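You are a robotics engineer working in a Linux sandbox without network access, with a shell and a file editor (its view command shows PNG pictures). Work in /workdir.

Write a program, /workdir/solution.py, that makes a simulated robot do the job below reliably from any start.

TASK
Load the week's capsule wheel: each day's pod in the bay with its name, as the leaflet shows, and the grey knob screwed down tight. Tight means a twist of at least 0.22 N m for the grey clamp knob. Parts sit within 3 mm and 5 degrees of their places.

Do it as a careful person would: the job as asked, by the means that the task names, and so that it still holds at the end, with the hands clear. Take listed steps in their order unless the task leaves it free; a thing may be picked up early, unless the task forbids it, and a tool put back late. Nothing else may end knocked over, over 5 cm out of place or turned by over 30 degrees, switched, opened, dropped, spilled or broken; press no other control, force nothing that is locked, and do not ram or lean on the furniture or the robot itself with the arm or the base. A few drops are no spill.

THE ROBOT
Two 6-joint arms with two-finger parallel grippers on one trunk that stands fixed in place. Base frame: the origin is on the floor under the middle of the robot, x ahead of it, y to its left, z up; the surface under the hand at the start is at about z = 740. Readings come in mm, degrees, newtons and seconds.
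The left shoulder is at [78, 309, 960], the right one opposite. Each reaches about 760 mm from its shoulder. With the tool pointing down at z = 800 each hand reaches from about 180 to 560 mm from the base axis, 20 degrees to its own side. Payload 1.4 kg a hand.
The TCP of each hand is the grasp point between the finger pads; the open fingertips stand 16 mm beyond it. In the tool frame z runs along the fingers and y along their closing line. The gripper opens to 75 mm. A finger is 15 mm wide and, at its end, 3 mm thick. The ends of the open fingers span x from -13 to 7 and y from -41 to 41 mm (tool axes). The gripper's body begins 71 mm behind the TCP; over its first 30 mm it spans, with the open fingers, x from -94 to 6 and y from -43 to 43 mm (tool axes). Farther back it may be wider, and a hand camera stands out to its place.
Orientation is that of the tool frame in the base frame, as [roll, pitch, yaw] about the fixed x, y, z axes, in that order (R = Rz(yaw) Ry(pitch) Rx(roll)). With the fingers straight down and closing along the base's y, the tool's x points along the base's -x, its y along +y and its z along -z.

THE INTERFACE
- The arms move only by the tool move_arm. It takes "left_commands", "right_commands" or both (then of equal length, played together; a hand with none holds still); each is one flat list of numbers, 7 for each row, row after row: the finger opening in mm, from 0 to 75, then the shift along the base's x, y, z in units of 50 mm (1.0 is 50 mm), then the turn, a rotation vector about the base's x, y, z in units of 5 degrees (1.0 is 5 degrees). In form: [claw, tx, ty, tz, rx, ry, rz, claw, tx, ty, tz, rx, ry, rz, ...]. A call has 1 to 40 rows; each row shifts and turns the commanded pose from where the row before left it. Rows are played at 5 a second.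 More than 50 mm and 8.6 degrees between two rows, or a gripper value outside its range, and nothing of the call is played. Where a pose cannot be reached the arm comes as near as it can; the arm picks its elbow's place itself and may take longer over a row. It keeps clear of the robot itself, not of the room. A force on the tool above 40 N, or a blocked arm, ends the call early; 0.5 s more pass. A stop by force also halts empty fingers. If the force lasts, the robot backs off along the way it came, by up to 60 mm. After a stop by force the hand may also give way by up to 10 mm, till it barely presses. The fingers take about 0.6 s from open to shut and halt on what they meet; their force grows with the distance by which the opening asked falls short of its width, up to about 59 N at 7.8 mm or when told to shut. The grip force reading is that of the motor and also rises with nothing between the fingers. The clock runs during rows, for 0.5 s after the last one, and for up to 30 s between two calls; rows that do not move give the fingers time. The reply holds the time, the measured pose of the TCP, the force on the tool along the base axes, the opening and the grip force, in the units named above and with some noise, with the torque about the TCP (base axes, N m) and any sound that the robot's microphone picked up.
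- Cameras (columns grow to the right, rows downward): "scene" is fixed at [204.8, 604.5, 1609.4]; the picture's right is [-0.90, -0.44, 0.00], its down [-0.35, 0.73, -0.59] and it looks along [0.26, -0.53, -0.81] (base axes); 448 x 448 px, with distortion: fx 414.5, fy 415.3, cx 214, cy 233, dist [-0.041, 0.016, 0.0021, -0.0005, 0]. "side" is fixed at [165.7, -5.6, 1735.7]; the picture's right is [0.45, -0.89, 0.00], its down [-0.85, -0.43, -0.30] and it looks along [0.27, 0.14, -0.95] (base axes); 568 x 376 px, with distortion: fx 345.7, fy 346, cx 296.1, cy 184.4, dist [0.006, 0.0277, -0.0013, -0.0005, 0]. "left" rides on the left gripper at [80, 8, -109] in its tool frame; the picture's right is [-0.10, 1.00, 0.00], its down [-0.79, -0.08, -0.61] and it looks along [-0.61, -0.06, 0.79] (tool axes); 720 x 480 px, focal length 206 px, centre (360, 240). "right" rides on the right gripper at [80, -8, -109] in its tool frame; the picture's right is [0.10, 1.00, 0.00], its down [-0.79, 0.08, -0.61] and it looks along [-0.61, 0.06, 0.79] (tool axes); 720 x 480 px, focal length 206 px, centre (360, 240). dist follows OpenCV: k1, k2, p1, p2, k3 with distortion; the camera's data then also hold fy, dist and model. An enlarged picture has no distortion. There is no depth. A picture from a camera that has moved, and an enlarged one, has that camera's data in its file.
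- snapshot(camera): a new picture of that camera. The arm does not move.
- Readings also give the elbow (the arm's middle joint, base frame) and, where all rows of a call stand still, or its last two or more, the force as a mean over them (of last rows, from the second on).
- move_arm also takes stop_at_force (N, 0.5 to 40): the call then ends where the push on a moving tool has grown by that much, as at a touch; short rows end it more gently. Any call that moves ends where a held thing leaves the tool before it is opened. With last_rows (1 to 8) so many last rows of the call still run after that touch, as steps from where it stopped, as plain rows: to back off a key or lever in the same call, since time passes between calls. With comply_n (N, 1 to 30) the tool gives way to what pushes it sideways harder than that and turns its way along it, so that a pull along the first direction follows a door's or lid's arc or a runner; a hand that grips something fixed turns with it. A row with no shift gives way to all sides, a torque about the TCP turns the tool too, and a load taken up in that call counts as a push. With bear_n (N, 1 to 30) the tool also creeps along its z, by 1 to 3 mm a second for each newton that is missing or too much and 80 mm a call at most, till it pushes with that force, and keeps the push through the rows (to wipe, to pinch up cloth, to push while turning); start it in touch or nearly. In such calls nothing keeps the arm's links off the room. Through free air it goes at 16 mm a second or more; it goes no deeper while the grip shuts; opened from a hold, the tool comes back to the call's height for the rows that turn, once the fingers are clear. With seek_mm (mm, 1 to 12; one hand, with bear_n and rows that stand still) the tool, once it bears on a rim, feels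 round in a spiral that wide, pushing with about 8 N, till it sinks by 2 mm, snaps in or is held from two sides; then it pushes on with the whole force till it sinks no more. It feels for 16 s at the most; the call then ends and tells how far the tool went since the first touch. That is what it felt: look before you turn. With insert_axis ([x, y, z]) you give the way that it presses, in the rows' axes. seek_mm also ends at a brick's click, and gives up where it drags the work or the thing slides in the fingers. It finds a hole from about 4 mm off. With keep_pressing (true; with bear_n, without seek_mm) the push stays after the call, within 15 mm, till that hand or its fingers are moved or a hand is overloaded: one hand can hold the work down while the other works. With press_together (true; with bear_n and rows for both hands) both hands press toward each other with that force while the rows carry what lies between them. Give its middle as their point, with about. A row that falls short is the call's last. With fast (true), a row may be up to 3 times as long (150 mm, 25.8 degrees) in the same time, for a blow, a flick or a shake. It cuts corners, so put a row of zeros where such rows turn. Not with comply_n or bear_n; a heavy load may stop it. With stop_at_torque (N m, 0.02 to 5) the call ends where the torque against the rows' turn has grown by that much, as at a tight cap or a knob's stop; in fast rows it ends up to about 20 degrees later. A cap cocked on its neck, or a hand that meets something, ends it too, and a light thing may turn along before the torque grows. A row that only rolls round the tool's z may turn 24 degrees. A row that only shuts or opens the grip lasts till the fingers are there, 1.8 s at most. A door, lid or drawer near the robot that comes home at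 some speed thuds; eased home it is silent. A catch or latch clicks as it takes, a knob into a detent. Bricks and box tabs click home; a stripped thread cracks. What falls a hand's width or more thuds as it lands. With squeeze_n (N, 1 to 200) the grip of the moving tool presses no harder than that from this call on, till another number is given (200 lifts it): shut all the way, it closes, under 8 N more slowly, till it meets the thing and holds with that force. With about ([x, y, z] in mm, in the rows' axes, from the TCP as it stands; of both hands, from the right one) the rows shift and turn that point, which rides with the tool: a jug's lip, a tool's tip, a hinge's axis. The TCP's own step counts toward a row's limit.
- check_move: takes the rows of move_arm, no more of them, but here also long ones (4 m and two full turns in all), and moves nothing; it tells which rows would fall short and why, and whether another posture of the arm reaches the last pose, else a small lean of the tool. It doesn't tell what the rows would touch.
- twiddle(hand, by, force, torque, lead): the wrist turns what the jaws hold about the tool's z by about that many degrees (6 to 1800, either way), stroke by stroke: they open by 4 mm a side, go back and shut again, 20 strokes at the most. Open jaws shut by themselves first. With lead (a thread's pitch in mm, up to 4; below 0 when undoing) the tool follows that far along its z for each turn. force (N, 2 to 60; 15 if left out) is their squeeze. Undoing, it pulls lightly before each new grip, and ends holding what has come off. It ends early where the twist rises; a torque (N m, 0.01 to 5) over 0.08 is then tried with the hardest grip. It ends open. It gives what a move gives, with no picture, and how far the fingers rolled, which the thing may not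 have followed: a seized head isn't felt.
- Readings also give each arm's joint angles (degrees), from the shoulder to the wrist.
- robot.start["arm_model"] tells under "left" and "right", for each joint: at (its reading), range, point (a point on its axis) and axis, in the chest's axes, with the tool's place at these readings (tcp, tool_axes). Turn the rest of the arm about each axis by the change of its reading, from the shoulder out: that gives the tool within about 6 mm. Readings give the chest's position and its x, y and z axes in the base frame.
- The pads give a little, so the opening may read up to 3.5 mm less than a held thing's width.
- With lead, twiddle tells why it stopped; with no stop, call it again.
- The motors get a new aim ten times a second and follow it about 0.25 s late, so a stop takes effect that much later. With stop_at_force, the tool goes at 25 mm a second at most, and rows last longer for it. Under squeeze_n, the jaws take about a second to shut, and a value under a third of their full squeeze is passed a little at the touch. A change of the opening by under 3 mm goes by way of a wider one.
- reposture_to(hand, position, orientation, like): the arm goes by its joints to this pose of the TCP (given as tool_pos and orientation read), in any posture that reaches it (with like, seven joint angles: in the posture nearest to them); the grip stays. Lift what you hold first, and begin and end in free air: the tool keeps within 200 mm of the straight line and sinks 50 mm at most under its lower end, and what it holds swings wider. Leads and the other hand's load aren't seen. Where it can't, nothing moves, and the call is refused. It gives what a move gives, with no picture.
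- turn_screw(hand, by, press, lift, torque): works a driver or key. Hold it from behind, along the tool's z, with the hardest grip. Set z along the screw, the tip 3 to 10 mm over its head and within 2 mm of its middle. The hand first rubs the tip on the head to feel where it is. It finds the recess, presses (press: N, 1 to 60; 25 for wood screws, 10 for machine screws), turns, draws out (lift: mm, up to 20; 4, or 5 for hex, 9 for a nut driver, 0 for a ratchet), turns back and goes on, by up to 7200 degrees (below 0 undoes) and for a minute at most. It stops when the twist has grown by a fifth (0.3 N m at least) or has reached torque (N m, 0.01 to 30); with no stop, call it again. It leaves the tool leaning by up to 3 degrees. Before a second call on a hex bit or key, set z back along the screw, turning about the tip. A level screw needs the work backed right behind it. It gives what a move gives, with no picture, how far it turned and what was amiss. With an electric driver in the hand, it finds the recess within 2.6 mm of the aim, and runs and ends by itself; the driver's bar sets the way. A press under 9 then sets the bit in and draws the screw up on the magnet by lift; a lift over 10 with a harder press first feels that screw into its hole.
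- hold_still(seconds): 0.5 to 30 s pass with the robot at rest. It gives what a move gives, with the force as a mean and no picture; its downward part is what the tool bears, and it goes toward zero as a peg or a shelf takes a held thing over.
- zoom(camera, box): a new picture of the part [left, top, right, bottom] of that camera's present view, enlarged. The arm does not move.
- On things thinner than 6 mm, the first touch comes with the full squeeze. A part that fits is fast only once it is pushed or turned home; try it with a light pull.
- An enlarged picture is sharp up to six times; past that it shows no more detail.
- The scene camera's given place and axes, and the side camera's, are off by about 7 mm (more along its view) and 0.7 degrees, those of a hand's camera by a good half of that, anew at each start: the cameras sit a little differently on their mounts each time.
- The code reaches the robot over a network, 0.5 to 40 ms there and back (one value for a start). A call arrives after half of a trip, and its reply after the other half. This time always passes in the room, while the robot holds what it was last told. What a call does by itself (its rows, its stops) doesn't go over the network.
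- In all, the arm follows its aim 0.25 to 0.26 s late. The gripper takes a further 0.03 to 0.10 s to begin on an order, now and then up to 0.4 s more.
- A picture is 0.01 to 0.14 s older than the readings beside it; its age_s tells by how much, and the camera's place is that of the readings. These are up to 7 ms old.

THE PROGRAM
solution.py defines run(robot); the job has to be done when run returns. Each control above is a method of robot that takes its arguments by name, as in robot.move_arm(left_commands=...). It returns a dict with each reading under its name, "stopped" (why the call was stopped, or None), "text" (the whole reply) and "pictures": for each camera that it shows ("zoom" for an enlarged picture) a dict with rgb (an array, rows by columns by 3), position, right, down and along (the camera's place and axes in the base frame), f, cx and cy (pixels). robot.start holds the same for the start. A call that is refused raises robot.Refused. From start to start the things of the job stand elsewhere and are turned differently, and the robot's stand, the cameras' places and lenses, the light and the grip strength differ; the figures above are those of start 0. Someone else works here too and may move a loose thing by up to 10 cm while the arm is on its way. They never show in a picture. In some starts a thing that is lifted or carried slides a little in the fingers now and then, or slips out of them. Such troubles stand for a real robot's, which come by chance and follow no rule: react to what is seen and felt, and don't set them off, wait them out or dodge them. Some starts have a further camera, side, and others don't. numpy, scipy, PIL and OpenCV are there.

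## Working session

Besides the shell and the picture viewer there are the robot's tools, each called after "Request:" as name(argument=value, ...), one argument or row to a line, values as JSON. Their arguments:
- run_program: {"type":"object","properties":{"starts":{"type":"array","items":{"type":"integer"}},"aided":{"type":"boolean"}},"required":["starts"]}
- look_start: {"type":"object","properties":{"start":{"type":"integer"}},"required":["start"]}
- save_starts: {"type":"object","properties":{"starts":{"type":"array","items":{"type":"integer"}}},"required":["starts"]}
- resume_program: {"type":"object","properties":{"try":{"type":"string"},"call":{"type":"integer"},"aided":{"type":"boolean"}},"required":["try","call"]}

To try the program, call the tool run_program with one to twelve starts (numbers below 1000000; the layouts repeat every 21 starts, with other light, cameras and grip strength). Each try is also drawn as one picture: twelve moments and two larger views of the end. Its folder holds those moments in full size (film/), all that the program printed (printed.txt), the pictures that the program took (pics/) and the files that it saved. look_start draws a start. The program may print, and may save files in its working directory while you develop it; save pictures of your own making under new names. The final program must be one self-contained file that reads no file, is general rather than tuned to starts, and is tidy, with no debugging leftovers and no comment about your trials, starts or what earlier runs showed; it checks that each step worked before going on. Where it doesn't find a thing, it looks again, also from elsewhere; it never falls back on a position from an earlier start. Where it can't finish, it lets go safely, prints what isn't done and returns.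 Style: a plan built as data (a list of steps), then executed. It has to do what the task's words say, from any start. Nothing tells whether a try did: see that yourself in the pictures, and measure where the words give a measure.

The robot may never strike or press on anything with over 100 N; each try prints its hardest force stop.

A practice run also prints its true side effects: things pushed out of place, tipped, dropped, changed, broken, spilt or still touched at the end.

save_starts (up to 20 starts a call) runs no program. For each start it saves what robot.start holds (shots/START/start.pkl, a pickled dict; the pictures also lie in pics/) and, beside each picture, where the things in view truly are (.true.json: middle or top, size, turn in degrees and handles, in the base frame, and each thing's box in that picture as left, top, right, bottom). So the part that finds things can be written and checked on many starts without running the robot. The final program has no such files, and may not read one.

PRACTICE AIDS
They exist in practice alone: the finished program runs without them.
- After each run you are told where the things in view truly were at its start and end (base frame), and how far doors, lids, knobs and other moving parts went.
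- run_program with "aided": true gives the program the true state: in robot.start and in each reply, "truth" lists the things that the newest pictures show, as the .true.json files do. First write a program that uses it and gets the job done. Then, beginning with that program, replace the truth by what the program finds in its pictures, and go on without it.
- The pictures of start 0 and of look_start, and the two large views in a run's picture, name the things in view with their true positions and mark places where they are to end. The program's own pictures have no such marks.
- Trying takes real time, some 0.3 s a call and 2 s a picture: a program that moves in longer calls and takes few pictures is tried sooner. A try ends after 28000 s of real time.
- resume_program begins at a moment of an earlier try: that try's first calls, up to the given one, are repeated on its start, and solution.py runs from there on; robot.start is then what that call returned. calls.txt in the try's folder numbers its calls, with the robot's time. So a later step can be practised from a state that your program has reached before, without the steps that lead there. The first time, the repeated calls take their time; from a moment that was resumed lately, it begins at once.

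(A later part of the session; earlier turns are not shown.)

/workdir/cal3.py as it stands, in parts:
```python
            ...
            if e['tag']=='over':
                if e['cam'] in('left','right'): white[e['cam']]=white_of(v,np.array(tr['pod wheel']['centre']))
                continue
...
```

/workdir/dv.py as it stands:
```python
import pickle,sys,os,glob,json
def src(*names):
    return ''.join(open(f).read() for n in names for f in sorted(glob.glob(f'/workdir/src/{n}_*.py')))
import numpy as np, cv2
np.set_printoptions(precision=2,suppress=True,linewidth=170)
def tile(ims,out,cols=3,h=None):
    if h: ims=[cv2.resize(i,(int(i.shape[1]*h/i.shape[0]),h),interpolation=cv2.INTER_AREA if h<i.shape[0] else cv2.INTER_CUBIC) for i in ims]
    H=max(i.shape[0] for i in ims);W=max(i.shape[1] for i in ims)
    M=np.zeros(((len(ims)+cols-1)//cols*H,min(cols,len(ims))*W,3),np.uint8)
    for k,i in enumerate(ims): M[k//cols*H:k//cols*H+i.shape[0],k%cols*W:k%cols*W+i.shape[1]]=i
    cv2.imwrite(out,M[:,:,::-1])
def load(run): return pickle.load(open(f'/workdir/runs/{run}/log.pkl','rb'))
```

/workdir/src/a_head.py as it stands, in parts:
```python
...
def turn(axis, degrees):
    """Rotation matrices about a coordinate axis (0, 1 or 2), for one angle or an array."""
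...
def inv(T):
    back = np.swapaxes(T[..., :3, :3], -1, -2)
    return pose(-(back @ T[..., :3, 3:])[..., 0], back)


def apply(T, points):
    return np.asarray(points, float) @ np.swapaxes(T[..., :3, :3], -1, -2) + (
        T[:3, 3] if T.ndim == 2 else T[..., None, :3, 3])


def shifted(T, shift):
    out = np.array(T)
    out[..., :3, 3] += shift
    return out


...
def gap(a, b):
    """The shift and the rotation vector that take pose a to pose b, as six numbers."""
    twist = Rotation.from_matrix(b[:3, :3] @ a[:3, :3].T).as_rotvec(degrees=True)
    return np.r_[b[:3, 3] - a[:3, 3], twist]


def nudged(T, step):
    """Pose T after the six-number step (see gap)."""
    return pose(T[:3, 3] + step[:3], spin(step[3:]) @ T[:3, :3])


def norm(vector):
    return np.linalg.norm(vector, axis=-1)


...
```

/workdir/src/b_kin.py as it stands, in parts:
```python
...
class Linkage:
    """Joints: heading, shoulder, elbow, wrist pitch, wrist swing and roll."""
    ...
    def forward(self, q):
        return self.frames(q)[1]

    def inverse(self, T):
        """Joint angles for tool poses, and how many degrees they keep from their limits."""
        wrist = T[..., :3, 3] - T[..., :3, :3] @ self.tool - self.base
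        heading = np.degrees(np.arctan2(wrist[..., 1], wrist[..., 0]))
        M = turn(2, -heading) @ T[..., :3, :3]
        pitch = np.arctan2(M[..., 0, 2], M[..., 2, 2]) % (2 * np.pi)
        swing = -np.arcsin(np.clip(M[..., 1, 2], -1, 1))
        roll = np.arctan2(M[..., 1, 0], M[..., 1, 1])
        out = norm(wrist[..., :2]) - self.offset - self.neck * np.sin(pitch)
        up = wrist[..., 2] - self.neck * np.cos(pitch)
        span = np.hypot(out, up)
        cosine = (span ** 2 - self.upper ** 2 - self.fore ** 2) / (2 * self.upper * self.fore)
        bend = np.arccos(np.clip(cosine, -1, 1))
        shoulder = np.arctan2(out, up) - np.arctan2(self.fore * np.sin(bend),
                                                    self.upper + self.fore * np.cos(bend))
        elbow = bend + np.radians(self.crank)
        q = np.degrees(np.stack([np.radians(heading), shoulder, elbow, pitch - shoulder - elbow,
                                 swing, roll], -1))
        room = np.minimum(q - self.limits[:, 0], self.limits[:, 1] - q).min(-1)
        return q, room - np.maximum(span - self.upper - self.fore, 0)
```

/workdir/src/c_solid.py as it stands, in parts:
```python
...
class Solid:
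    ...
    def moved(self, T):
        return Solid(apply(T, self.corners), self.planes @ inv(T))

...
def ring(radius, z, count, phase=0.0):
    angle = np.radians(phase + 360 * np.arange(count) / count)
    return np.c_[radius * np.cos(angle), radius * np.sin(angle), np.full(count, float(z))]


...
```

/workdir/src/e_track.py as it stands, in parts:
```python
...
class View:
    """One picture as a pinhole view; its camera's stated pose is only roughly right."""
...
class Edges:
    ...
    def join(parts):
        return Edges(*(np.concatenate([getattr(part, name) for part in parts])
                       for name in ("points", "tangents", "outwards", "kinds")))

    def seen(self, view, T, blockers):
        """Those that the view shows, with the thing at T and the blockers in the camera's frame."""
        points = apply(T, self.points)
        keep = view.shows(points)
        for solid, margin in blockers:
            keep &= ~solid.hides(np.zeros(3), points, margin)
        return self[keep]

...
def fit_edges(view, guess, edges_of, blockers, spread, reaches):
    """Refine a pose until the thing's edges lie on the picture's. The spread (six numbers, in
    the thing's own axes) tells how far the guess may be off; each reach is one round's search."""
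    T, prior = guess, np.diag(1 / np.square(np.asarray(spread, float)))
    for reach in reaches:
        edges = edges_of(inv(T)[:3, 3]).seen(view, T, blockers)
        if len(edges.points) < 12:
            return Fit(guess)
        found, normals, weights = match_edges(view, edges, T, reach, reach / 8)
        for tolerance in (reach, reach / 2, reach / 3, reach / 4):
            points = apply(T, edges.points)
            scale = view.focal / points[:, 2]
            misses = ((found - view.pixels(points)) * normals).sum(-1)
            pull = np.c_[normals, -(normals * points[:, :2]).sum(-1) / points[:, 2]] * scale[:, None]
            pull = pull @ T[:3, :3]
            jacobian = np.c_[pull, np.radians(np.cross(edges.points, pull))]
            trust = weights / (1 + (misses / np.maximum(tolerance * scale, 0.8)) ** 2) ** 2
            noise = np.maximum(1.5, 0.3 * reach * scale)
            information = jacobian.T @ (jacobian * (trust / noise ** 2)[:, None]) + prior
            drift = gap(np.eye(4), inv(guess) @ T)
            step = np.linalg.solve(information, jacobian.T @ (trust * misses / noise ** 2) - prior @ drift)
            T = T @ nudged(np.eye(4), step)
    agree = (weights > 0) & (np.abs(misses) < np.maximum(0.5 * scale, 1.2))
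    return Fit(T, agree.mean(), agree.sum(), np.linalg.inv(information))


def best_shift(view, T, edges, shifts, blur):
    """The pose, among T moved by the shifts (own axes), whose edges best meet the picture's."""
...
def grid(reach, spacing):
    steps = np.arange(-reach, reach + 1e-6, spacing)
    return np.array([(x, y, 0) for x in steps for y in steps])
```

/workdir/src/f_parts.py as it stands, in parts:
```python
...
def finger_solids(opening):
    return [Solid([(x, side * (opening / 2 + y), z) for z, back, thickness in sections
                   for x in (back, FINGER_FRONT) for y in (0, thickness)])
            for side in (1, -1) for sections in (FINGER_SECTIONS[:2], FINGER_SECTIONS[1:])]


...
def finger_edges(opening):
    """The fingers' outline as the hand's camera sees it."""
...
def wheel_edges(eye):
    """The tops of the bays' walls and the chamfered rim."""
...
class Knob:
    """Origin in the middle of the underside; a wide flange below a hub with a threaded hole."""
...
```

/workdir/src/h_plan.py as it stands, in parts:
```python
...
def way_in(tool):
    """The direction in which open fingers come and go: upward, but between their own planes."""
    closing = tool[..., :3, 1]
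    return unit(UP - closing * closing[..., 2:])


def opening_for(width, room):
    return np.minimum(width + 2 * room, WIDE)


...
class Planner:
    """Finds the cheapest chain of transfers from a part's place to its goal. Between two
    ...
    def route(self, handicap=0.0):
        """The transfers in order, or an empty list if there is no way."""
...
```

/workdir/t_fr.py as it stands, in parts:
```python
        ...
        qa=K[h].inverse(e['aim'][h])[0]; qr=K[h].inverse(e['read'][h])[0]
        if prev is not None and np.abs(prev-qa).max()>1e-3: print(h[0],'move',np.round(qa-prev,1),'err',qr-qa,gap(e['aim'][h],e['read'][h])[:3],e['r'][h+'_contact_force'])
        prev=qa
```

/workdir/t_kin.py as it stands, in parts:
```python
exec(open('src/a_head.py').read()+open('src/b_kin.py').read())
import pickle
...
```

View /workdir/v/a.png

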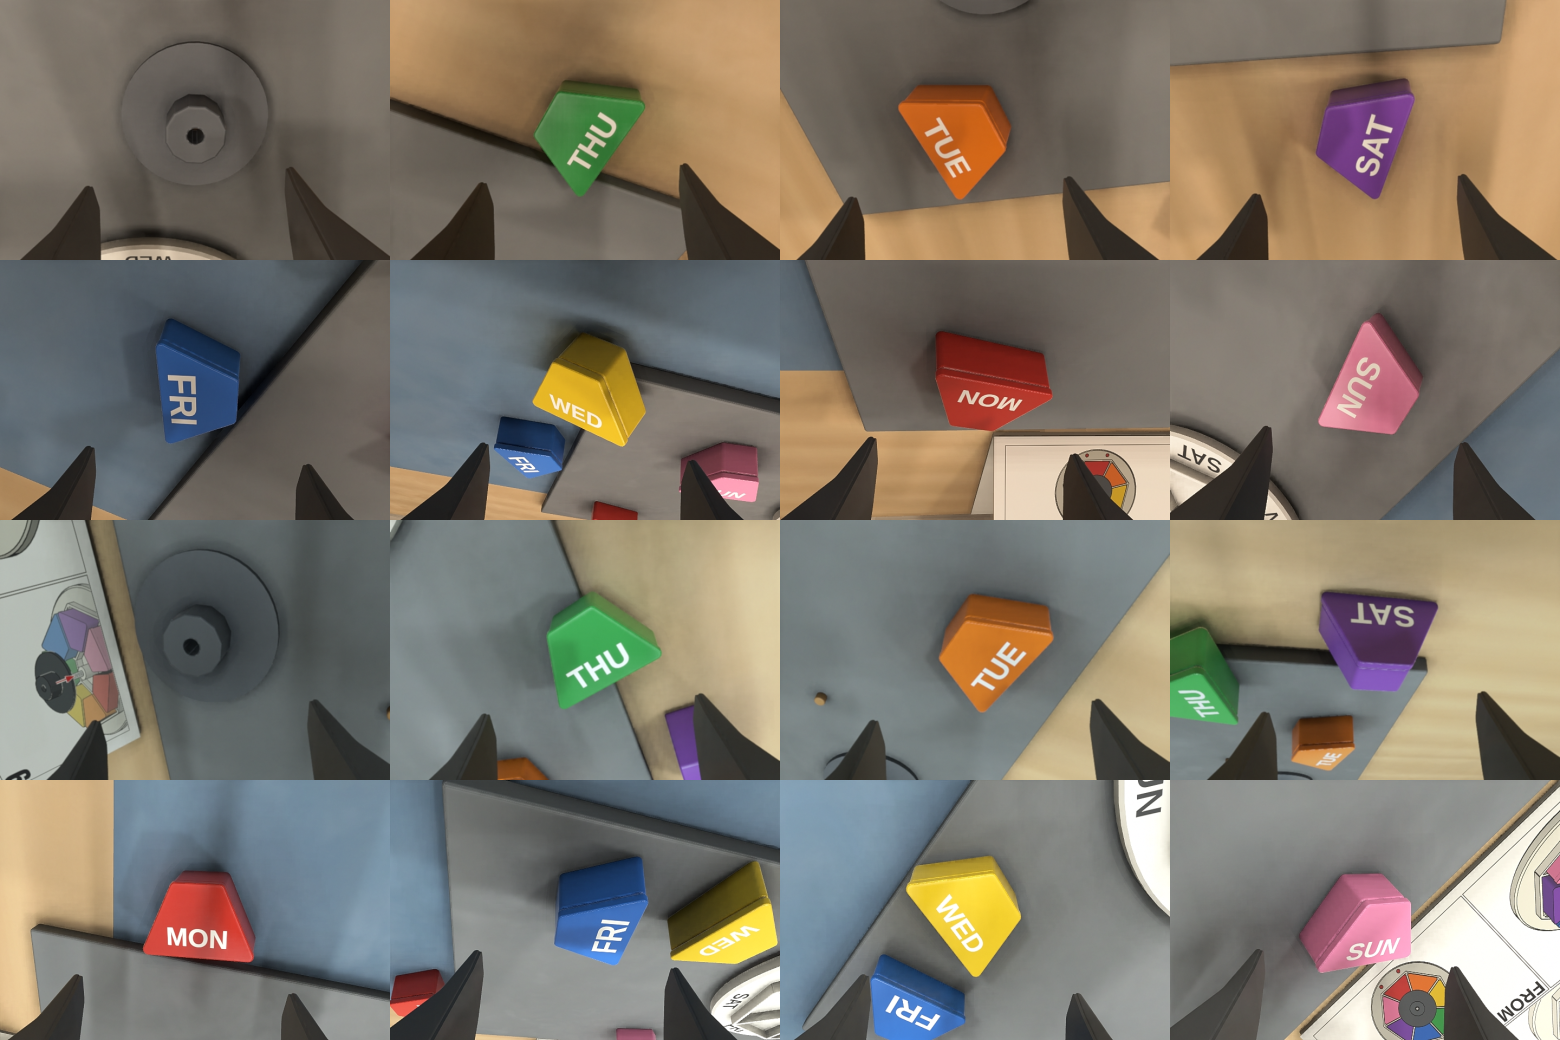

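View /workdir/v/b.png

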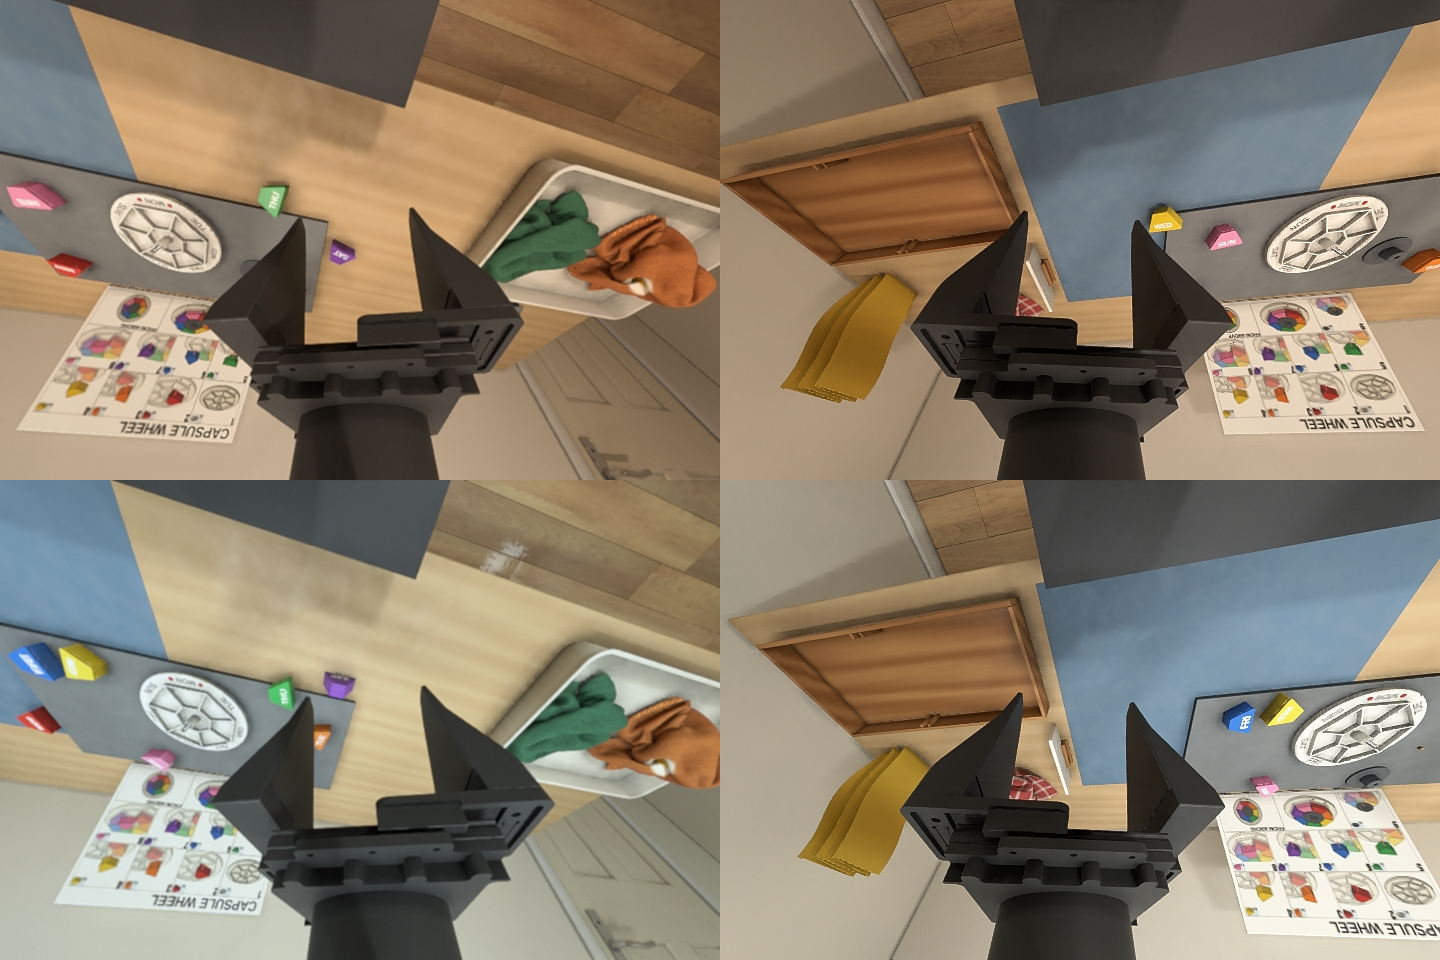

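```bash
cd /workdir; python - <<'E'
import re
s=open('src/b_kin.py').read()
s=s.replace('''    def inverse(self, T):
        """Joint angles for tool poses, and how many degrees they keep from their limits."""''','''    def levers(self, q):
        """The lever of the hand's weight about each joint, in units of 100 mm."""
        heights = apply(self.forward(q + np.r_[np.zeros((1, 6)), np.eye(6)]), [(-40, 0, -110)])[:, 0, 2]
        return np.degrees(heights[0] - heights[1:]) / 100

    def inverse(self, T, zero=0.0):
        """Joint angles for tool poses, and how many degrees they keep from their limits."""''')
s=s.replace("swing, roll], -1))\n","swing, roll], -1)) - zero\n")
open('src/b_kin.py','w').write(s)
E
cat > src/g_arm.py <<'E'
# ---------------------------------------------------------------- an arm with its camera

class Setback(Exception):
    """A step did not work out; the job looks again and starts that part anew."""


class Arm:
    """The joints' readings are off by degrees, so every look at the wheel refines a model of
    those errors (a Kalman filter). The poses that go in and out are true ones, in the world."""

    BASE, ZERO, SAG, TOOL, SLACK = (slice(6 * i, 6 * i + 6) for i in range(5))
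    DOUBT = np.array([(40, 40, 12, 0.3, 0.3, 6), (1.5,) * 6, (0, 0.1, 0.1, 0.25, 0.2, 0),
                      (1.5, 1.5, 1.5, 0.5, 0.5, 0.5), (0.15, 0.06, 0.08, 0.1, 0.12, 0.1)]).ravel()
    USUAL_SAG = (0, 0.15, 0.15, 0.45, 0.3, 0)
    DRAG = np.array([0.14, 0.35, 0.3, 0.25, 0.25, 0.22])  # how far a moving joint trails its aim

    def __init__(self, robot, side):
        self.robot, self.side, self.reply = robot, side, robot.start
        self.linkage = Linkage(robot.start["arm_model"][side], np.array(robot.start["chest position"]))
        self.wide = View(robot.start["pictures"][side])
        self.mount = inv(self.read) @ self.wide.stated
        self.aim, self.claw = self.read, WIDE
        self.base = np.eye(4)
        self.errors, self.doubt = np.zeros(30), np.diag(self.DOUBT ** 2)
        self.errors[self.SAG] = self.USUAL_SAG
        self.last_looked = self.joints

    def reading(self, name):
        return np.asarray(self.reply[f"{self.side}_{name}"], float)

    @property
    def read(self):
        rotation = Rotation.from_euler("xyz", self.reading("orientation"), degrees=True)
        return pose(self.reading("tool_pos"), rotation.as_matrix())

    @property
    def joints(self):
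        return self.linkage.inverse(self.read)[0]

    @property
    def width(self):
        return float(self.reading("grip_width"))

    @property
    def pose(self):
        return self.truly(self.joints, self.errors)

    @property
    def camera(self):
        return self.pose @ self.mount

    # The model of the errors

    def slack_left(self, q):
        return np.exp(-np.abs(q - self.last_looked) / 8)

    def bend(self, q, errors):
        return errors[self.ZERO] + errors[self.SAG] * self.linkage.levers(q) + errors[self.SLACK] * self.slack_left(q)

    def truly(self, q, errors):
        tool = self.linkage.forward(q + self.bend(q, errors))
        return motion(errors[self.BASE]) @ self.base @ tool @ motion(errors[self.TOOL])

    def own(self, T):
        return inv(motion(self.errors[self.BASE]) @ self.base) @ T @ inv(motion(self.errors[self.TOOL]))

    def room(self, T):
        return self.linkage.inverse(self.own(T), self.errors[self.ZERO])[1]

    def joints_for(self, T):
        q = true = self.linkage.inverse(self.own(T))[0]
        for _ in range(3):
            q = true - self.bend(q, self.errors)
        return q

    def learn(self, wheel):
        """Take in a fit of the wheel, made from where the arm stands now."""
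        q, kept = self.joints, np.ones(30)
        kept[self.SLACK] = self.slack_left(q)
        self.last_looked, self.errors = q, self.errors * kept
        self.doubt = self.doubt * np.outer(kept, kept) + np.diag((1 - kept ** 2) * self.DOUBT ** 2)
        self.doubt[self.SLACK, self.SLACK] += 0.05 ** 2 * np.eye(6)
        noise = wheel.covariance + np.diag(np.square([0.1, 0.1, 0.2, 0.08, 0.08, 0.05]))
        miss_of = lambda errors: gap(np.eye(4), self.truly(q, errors) @ self.mount @ wheel.pose)
        errors = self.errors
        for _ in range(3):
            miss = miss_of(errors)
            jacobian = np.array([miss_of(errors + 0.01 * step) - miss for step in np.eye(30)]).T / 0.01
            gain = self.doubt @ jacobian.T @ np.linalg.inv(jacobian @ self.doubt @ jacobian.T + noise)
            errors = self.errors - gain @ (miss + jacobian @ (self.errors - errors))
        self.errors, self.doubt = errors, self.doubt - gain @ jacobian @ self.doubt

    # Moving

    def play(self, aims, still=1, **options):
        """Command these poses, one a row; returns why the arm stopped early, if it did."""
        aims = [*aims, *[aims[-1] if len(aims) else self.aim] * still]
        for first in range(0, len(aims), 40):
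            chunk = aims[first:first + 40]
            steps = np.array([gap(a, b) for a, b in zip([self.aim, *chunk], chunk)])
            rows = np.c_[np.full(len(chunk), self.claw), steps[:, :3] / 50, steps[:, 3:] / 5]
            self.reply = self.robot.move_arm(**{f"{self.side}_commands": rows.ravel().tolist()}, **options)
            self.aim = self.read if self.reply["stopped"] else chunk[-1]
            if self.reply["stopped"]:
                return self.reply["stopped"]

    def follow(self, path, stride, **options):
        """Go through the joint angles of a path, by at most the stride (mm) a row, easing in and out."""
        path = np.array([self.linkage.inverse(self.aim)[0], *path])
        fine = np.concatenate([np.linspace(a, b, 20, endpoint=False) for a, b in zip(path, path[1:])] + [path[-1:]])
        poses = self.linkage.forward(fine)
        steps = np.array([gap(a, b) for a, b in zip(poses, poses[1:])])
        rows = np.r_[0, np.cumsum(np.maximum(norm(steps[:, :3]) / stride, norm(steps[:, 3:]) / min(stride, 7.8)))]
        count = int(np.ceil(rows[-1])) + (rows[-1] > 1.5) + (rows[-1] == 0)
        pace = np.ones(count)
        pace[[0, -1]] = 0.5
        marks = rows[-1] * np.cumsum(pace) / pace.sum()
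        return self.play(self.linkage.forward(np.stack([np.interp(marks, rows, q) for q in fine.T], -1)), **options)

    def led(self, goal):
        """The joints' aim that brings them to the goal against their friction."""
        way, lead = goal - self.joints, self.linkage.inverse(self.aim)[0] - self.joints
        needed = np.sign(way) * np.maximum(self.DRAG, np.where(np.abs(way) < 0.6, np.sign(way) * lead, 0))
        return np.where(np.abs(way) < 0.03, self.joints + lead, goal + needed)

    def glide(self, T, stride=15.0, **options):
        """Take the tool to T along a straight line."""
        start, whole = self.pose, gap(self.pose, T)
        count = int(max(norm(whole[:3]) / 15, norm(whole[3:]) / 10)) + 1
        path = [self.joints_for(nudged(start, whole * i / count)) for i in range(1, count + 1)]
        lead = self.led(path[-1]) - path[-1]
        return self.follow(np.array(path) + lead, stride, **options)

    def settle(self, T, within=0.5):
        """Correct what friction left over, by the readings alone."""
        for _ in range(4):
            miss = gap(self.pose, T)
            if max(norm(miss[:3]), norm(miss[3:]) * 1.2) < within:
                return
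            self.follow([self.led(self.joints_for(T))], 5, still=0)

    def set_claw(self, opening, **options):
        self.claw = float(opening)
        return self.play([], **options)

    # Looking

    def blockers(self):
        """The hand's own parts in its camera's frame, each with a margin."""
        return [(solid.moved(inv(self.mount)), 2.0) for solid in (*finger_solids(self.width), HOUSING)]

    def snapshot(self):
        return View(self.robot.snapshot(camera=self.side)["pictures"][self.side])

    def zoom(self, points):
        """An enlarged picture that holds these points of the world."""
        pixels = np.clip(self.wide.pixels(apply(inv(self.camera), points)), 0, self.wide.size)
        low, high = pixels.min(0), pixels.max(0)
        half = self.wide.size * np.clip(((high - low) / self.wide.size).max(), 1 / 6, 1) / 2
        middle = np.clip((low + high) / 2, half, self.wide.size - half)
        reply = self.robot.zoom(camera=self.side, box=np.r_[middle - half, middle + half].tolist())
        return View(reply["pictures"]["zoom"])

    def find_fingers(self):
        """Learn where the camera sits on the hand, from how it sees the open fingers."""
        edges, guess = finger_edges(self.width), inv(self.mount)
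        shifts = np.array(list(itertools.product(range(-12, 13, 2), range(-8, 9), range(-12, 13, 2))), float)
        fit = fit_edges(self.wide, best_shift(self.wide, guess, edges, shifts, 1.0), lambda eye: edges, [],
                        (8, 8, 8, 0.4, 0.4, 0.4), (3, 2, 1.5, 1))
        if fit.share > 0.6:
            self.mount = inv(fit.pose)
        return fit.share > 0.6


E
python - <<'E'
s=open('/workdir/src/a_head.py').read()
s=s.replace('''def norm(vector)''','''def motion(step):
    return nudged(np.eye(4), step)


def norm(vector)''')
open('/workdir/src/a_head.py','w').write(s)
s=open('/workdir/src/e_track.py').read()
s=s.replace("T = T @ nudged(np.eye(4), step)","T = T @ motion(step)")
open('/workdir/src/e_track.py','w').write(s)
E
cat > exp/base1.py <<'E'
import pickle,time,os
np.set_printoptions(precision=2,suppress=True,linewidth=160)
DOWN=np.diag([-1.,1,-1])
LOGF=open('log.txt','w')
def log(*a): print(*a,file=LOGF,flush=True)
def truth(r,name): return next((t for t in r.get('truth',[]) if name in t['name']),None)
N=[0]
def draw(v,items,tag):
    im=v.rgb.astype(np.uint8).copy()
    for T,E in items:
        for u in v.pixels(apply(T,E.points)): cv2.circle(im,tuple(int(round(a*16)) for a in u),12,(0,255,255),-1,cv2.LINE_AA,4)
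    N[0]+=1; cv2.imwrite(f'o{N[0]:03d}_{tag}.jpg',im[:,:,::-1])
def see_wheel(arm,others=(),wide=False,held=None):
    v=arm.zoom(np.r_[ring(125 if wide else 105,10,12)]); T=inv(arm.camera); B=arm.blockers()+[(s.moved(T),2) for s in list(others)+POST]
    if held: B+=[(s.moved(inv(arm.mount)@held[1]),2) for s in held[0].solids]
    if wide: T=best_shift(v,T,wheel_edges(inv(T)[:3,3]).seen(v,T,B)[::2],grid(36,1.5),1.2)
    f=fit_edges(v,T,wheel_edges,B,[20,20,20,8,8,8],(8,6,4,3,2,1.5,1.2) if wide else (4,3,2,1.5,1.2))
    log('wheel',round(f.share,2),f.count,gap(np.eye(4),arm.camera@f.pose))
    draw(v,[(f.pose,wheel_edges(inv(f.pose)[:3,3]).seen(v,f.pose,B))],'wheel')
    if f.share>.6: arm.learn(f)
    return f
def see_part(arm,part,T,spread,others=(),reach=(6,4,3,2,1.5,1.2),shift=0):
    v=arm.zoom(apply(T,part.cloud*1.4)); C=inv(arm.camera); B=arm.blockers()+[(s.moved(C),1) for s in others]; G=C@T
    if shift: G=best_shift(v,G,part.edges(inv(G)[:3,3]).seen(v,G,B),grid(shift,1),.7)
    f=fit_edges(v,G,part.edges,B,spread,reach)
    draw(v,[(f.pose,part.edges(inv(f.pose)[:3,3]).seen(v,f.pose,B))],'part')
    log('part',round(f.share,2),f.count,gap(T,arm.camera@f.pose))
    return arm.camera@f.pose
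def travel(arm,T,lift=8):
    up=np.array([0,-lift,0,lift,0,0]); a,b=arm.joints,arm.joints_for(T)
    cl=lambda q:np.clip(q,arm.linkage.limits[:,0]+1,arm.linkage.limits[:,1]-1)
    r=arm.follow([cl(a+up),cl(b+up),arm.led(b)],38)
    if r: log('STOP',r)
def state(arm,tag,T=None):
    log(tag,'miss',gap(T,arm.pose) if T is not None else '','lead',gap(arm.read,arm.aim)[:3],'F',arm.reading('contact_force'),arm.reading('moment'),'w',arm.width,arm.reading('finger_force'),arm.reply['stopped'],'t',arm.reply['clock'],[l for l in arm.reply['text'].split('\n') if 'sound' in l or 'hear' in l])
def setup(robot):
    W=np.r_[truth(robot.start,'pod wheel')['centre'][:2],752.]; arms=[Arm(robot,h) for h in('left','right')]
    for a,s in zip(arms,(1,-1)):
        a.find_fingers(); a.base=pose(-W)
        travel(a,pose(np.array([280,s*440,1050])-W,turn(2,-s*35)@turn(1,-40)@DOWN),0)
    parts=[]
    for i,c in enumerate('red orange yellow green blue purple pink'.split()):
        p=Pod(c,i,0,0,0); t=next(t for t in robot.start['truth'] if c in t['name'] and 'pod' in t['name']); p.pose=pose(t['centre']-W,turn(2,t['yaw']-90)); parts.append(p)
    k=Knob(); k.pose=pose(truth(robot.start,'knob')['centre']-W-[0,0,11]); parts.append(k)
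    return W,arms,parts
def retruth(arm,part,W):
    r=arm.robot.snapshot(camera=arm.side); key='knob' if isinstance(part,Knob) else part.name.split()[0]
    t=next((t for t in r['truth'] if key in t['name'] and ('pod' in t['name'] or 'knob' in t['name'])),None)
    if t: part.pose=pose(t['centre']-W-[0,0,11*(key=='knob')],turn(2,t['yaw']-90 if key!='knob' else 0))
    return t
def pick(arms,part,parts,W):
    obs=FURNITURE+[so.moved(o.pose) for o in parts if o is not part for so in o.solids]
    for _ in range(2):
        t=Planner(arms,part,obs).route()[0]; arm=t.arm; g=part.grips.poses[t.grip]; w=part.grips.widths[t.grip]; old=part.pose
        arm.claw=float(opening_for(w,9)); tool=part.pose@g; H=shifted(tool,HOVER*way_in(tool)); travel(arm,H); state(arm,'hover',H); arm.settle(H,1.5); state(arm,'hover',H)
        retruth(arm,part,W)
        if norm(gap(old,part.pose))<4: break
    part.pose=see_part(arm,part,part.pose,[10,10,4,1.5,1.5,6 if isinstance(part,Pod) else .01],shift=15 if isinstance(part,Knob) else 0,reach=(10,8,6,4,3,2,1.5,1.2) if isinstance(part,Pod) else (4,3,2,1.5,1.2))
    tool=part.pose@g; arm.glide(shifted(tool,20*way_in(tool))); arm.glide(tool,8); state(arm,'down',tool); arm.settle(tool,1); state(arm,'down',tool)
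    arm.set_claw(0); state(arm,'shut',tool)
    arm.glide(shifted(tool,HOVER*UP)); state(arm,'lifted')
    held=inv(arm.pose)@see_part(arm,part,arm.pose@inv(g),[4,4,4,4,4,4 if isinstance(part,Pod) else .01]); log('held',gap(inv(g),held))
    return t,held
E
cat > exp/e3.py <<'E'
def run(robot):
    W,arms,parts=setup(robot)
    for a in arms: see_wheel(a,wide=True); draw(a.snapshot(),[],'wide')
    for part,off in zip(parts[:2],((0,0,0),(0,0,0))):
        for _ in range(3):
            t,held=pick(arms,part,parts,W); arm=t.arm
            done=[so.moved(o.pose) for o in parts if o.placed for so in o.solids]
            goal=t.target
            if not t.final:
                T=shifted(goal@inv(held),30*UP); travel(arm,T); arm.settle(T,1.5); see_wheel(arm,done,wide=True,held=(part,held))
                T=shifted(goal@inv(held),-1*UP); arm.glide(T,5); state(arm,'stand',T); arm.set_claw(70); state(arm,'open',T); arm.glide(shifted(T,45*UP)); part.pose=see_part(arm,part,goal,[5,5,3,1,1,5])
                travel(arm,pose(np.array([280,440*(1 if arm.side=='left' else -1),1050])-W,turn(2,-35*(1 if arm.side=='left' else -1))@turn(1,-40)@DOWN))
                continue
            T=shifted(goal@inv(held),36*UP); travel(arm,T); arm.settle(T); state(arm,'high',T)
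            see_wheel(arm,done,wide=True,held=(part,held)); held=inv(arm.pose)@see_part(arm,part,arm.pose@held,[3]*6,reach=(3,2,1.5,1.2))
            for k in range(3):
                T=shifted(goal@inv(held),12*UP); arm.glide(T,6); state(arm,'low',T); arm.settle(T,.3); state(arm,'low',T)
                see_wheel(arm,done,held=(part,held)); log('err',gap(T,arm.pose))
            T=shifted(goal@inv(held),-2*UP); arm.glide(T,4); state(arm,'in',T); see_wheel(arm,done,held=(part,held)); P=see_part(arm,part,arm.pose@held,[3]*6,reach=(3,2,1.5,1.2),others=[FURNITURE[3]]); log('seat',gap(goal,P))
            if part is parts[1]:
                d=goal[:3,1]*1.0
                for k in range(4):
                    arm.play([shifted(arm.aim,d*3)],still=2); state(arm,'side',T)
                see_wheel(arm,done,held=(part,held))
                arm.play([shifted(arm.aim,-d*12)],still=2); state(arm,'back',T)
                for k in range(4):
                    arm.play([shifted(arm.aim,-4*UP)],still=2); state(arm,'press',T)
                arm.play([shifted(arm.aim,16*UP)],still=2); state(arm,'back',T)
            arm.set_claw(48); state(arm,'open',T); arm.glide(shifted(T,40*UP)); part.pose=goal; part.placed=True
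            P=see_part(arm,part,goal,[3]*6,reach=(3,2,1.5,1.2),others=[FURNITURE[3]]); see_wheel(arm,done+[so.moved(goal) for so in part.solids]); log('final',gap(goal,P),retruth(arm,part,W)); part.pose=goal
            break
    # a stop by force on the board
    arm=arms[0]; T=pose([-60,150,30],DOWN); T=pose([40,130,40],DOWN); arm.claw=0; travel(arm,T); arm.settle(T)
    aim0=arm.aim; arm.glide(shifted(T,-50*UP),5,stop_at_force=8); state(arm,'touch',T); log(arm.reply['text'])
    arm.play([],still=3); state(arm,'after',T)
    for k in range(4): arm.play([shifted(arm.aim,5*UP)]); state(arm,'up',T)
E
cat > mk.py <<'E'
import sys
from dv import src
open('/workdir/solution.py','w').write(src(*sys.argv[1].split(','))+''.join(open(f'/workdir/exp/{f}.py').read() for f in sys.argv[2:]))
E
python mk.py a,b,c,e,f,g,h base1 e3; python -c "import solution"; rm -f log.txt
```

```text
(no output)
```

Request:
run_program(
  starts=[6,5],
  aided=true,
)

```text
start 6: the program ran to its end; ended at 114 s after 122 calls; force stops 0; side effects: none; picture: runs/008_start6/film.png
truly, at the start (base frame, mm): red monday pod middle [347.0, 0.0, 754.0], turned 165.0 degrees; orange tuesday pod middle [489.0, 518.0, 754.0], turned -104.0 degrees; yellow wednesday pod middle [660.0, 201.0, 766.0], turned -92.0 degrees; green thursday pod middle [618.0, 463.0, 766.0], turned -15.0 degrees; blue friday pod middle [352.0, 129.0, 754.0], turned -83.0 degrees; purple saturday pod middle [395.0, 485.0, 763.0], turned -100.0 degrees; pink sunday pod middle [370.0, -116.0, 762.0], turned -34.0 degrees; grey clamp knob middle [623.0, 355.0, 763.0], turned 113.0 degrees; pod wheel middle [500.0, 160.0, 780.0], turned -90.0 degrees; dark work board middle [550.0, 160.0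, 749.0], turned -90.0 degrees
truly, at the end (base frame, mm): red monday pod middle [447.0, 160.0, 780.0], turned -90.0 degrees; orange tuesday pod middle [466.0, 201.0, 780.0], turned -141.0 degrees; yellow wednesday pod middle [660.0, 201.0, 766.0], turned -92.0 degrees; green thursday pod middle [618.0, 463.0, 766.0], turned -15.0 degrees; blue friday pod middle [352.0, 129.0, 754.0], turned -83.0 degrees; purple saturday pod middle [395.0, 485.0, 763.0], turned -100.0 degrees; pink sunday pod middle [370.0, -116.0, 762.0], turned -34.0 degrees; grey clamp knob middle [623.0, 355.0, 763.0], turned 113.0 degrees; dark work board middle [550.0, 160.0, 749.0], turned -90.0 degrees; pod wheel middle [500.0, 160.0, 780.0], turned -90.0 degrees; leaflet middle [825.0, 172.0, 873.0], turned -91.0 degrees; divider middle [515.0, -450.0, 774.0], turned 0.0 degrees; slotted block middle [515.0, -450.0, 750.0], turned 0.0 degrees; cloth tray middle [275.0, -675.0, 762.0], turned -90.0 degrees

start 5: the program ran to its end; ended at 121 s after 114 calls; force stops 0; side effects: none; picture: runs/008_start5/film.png
truly, at the start (base frame, mm): red monday pod middle [504.0, -101.0, 766.0], turned -177.0 degrees; orange tuesday pod middle [549.0, 456.0, 754.0], turned 137.0 degrees; yellow wednesday pod middle [592.0, -63.0, 766.0], turned 77.0 degrees; green thursday pod middle [526.0, 272.0, 766.0], turned -161.0 degrees; blue friday pod middle [386.0, -235.0, 754.0], turned 10.0 degrees; purple saturday pod middle [637.0, 370.0, 766.0], turned -20.0 degrees; pink sunday pod middle [646.0, -138.0, 766.0], turned -174.0 degrees; grey clamp knob middle [394.0, 416.0, 763.0], turned -129.0 degrees; pod wheel middle [500.0, 110.0, 780.0], turned -90.0 degrees
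truly, at the end (base frame, mm): red monday pod middle [506.0, -90.0, 766.0], turned 180.0 degrees; orange tuesday pod middle [451.0, 269.0, 772.0], turned 113.0 degrees; yellow wednesday pod middle [592.0, -63.0, 766.0], turned 77.0 degrees; green thursday pod middle [526.0, 272.0, 766.0], turned -161.0 degrees; blue friday pod middle [386.0, -235.0, 754.0], turned 10.0 degrees; purple saturday pod middle [637.0, 370.0, 766.0], turned -20.0 degrees; pink sunday pod middle [646.0, -138.0, 766.0], turned -174.0 degrees; grey clamp knob middle [394.0, 416.0, 763.0], turned -128.0 degrees; pod wheel middle [501.0, 110.0, 780.0], turned -90.0 degrees; dark work board middle [550.0, 110.0, 749.0], turned -90.0 degrees; leaflet middle [831.0, 197.0, 873.0], turned -90.0 degrees
```

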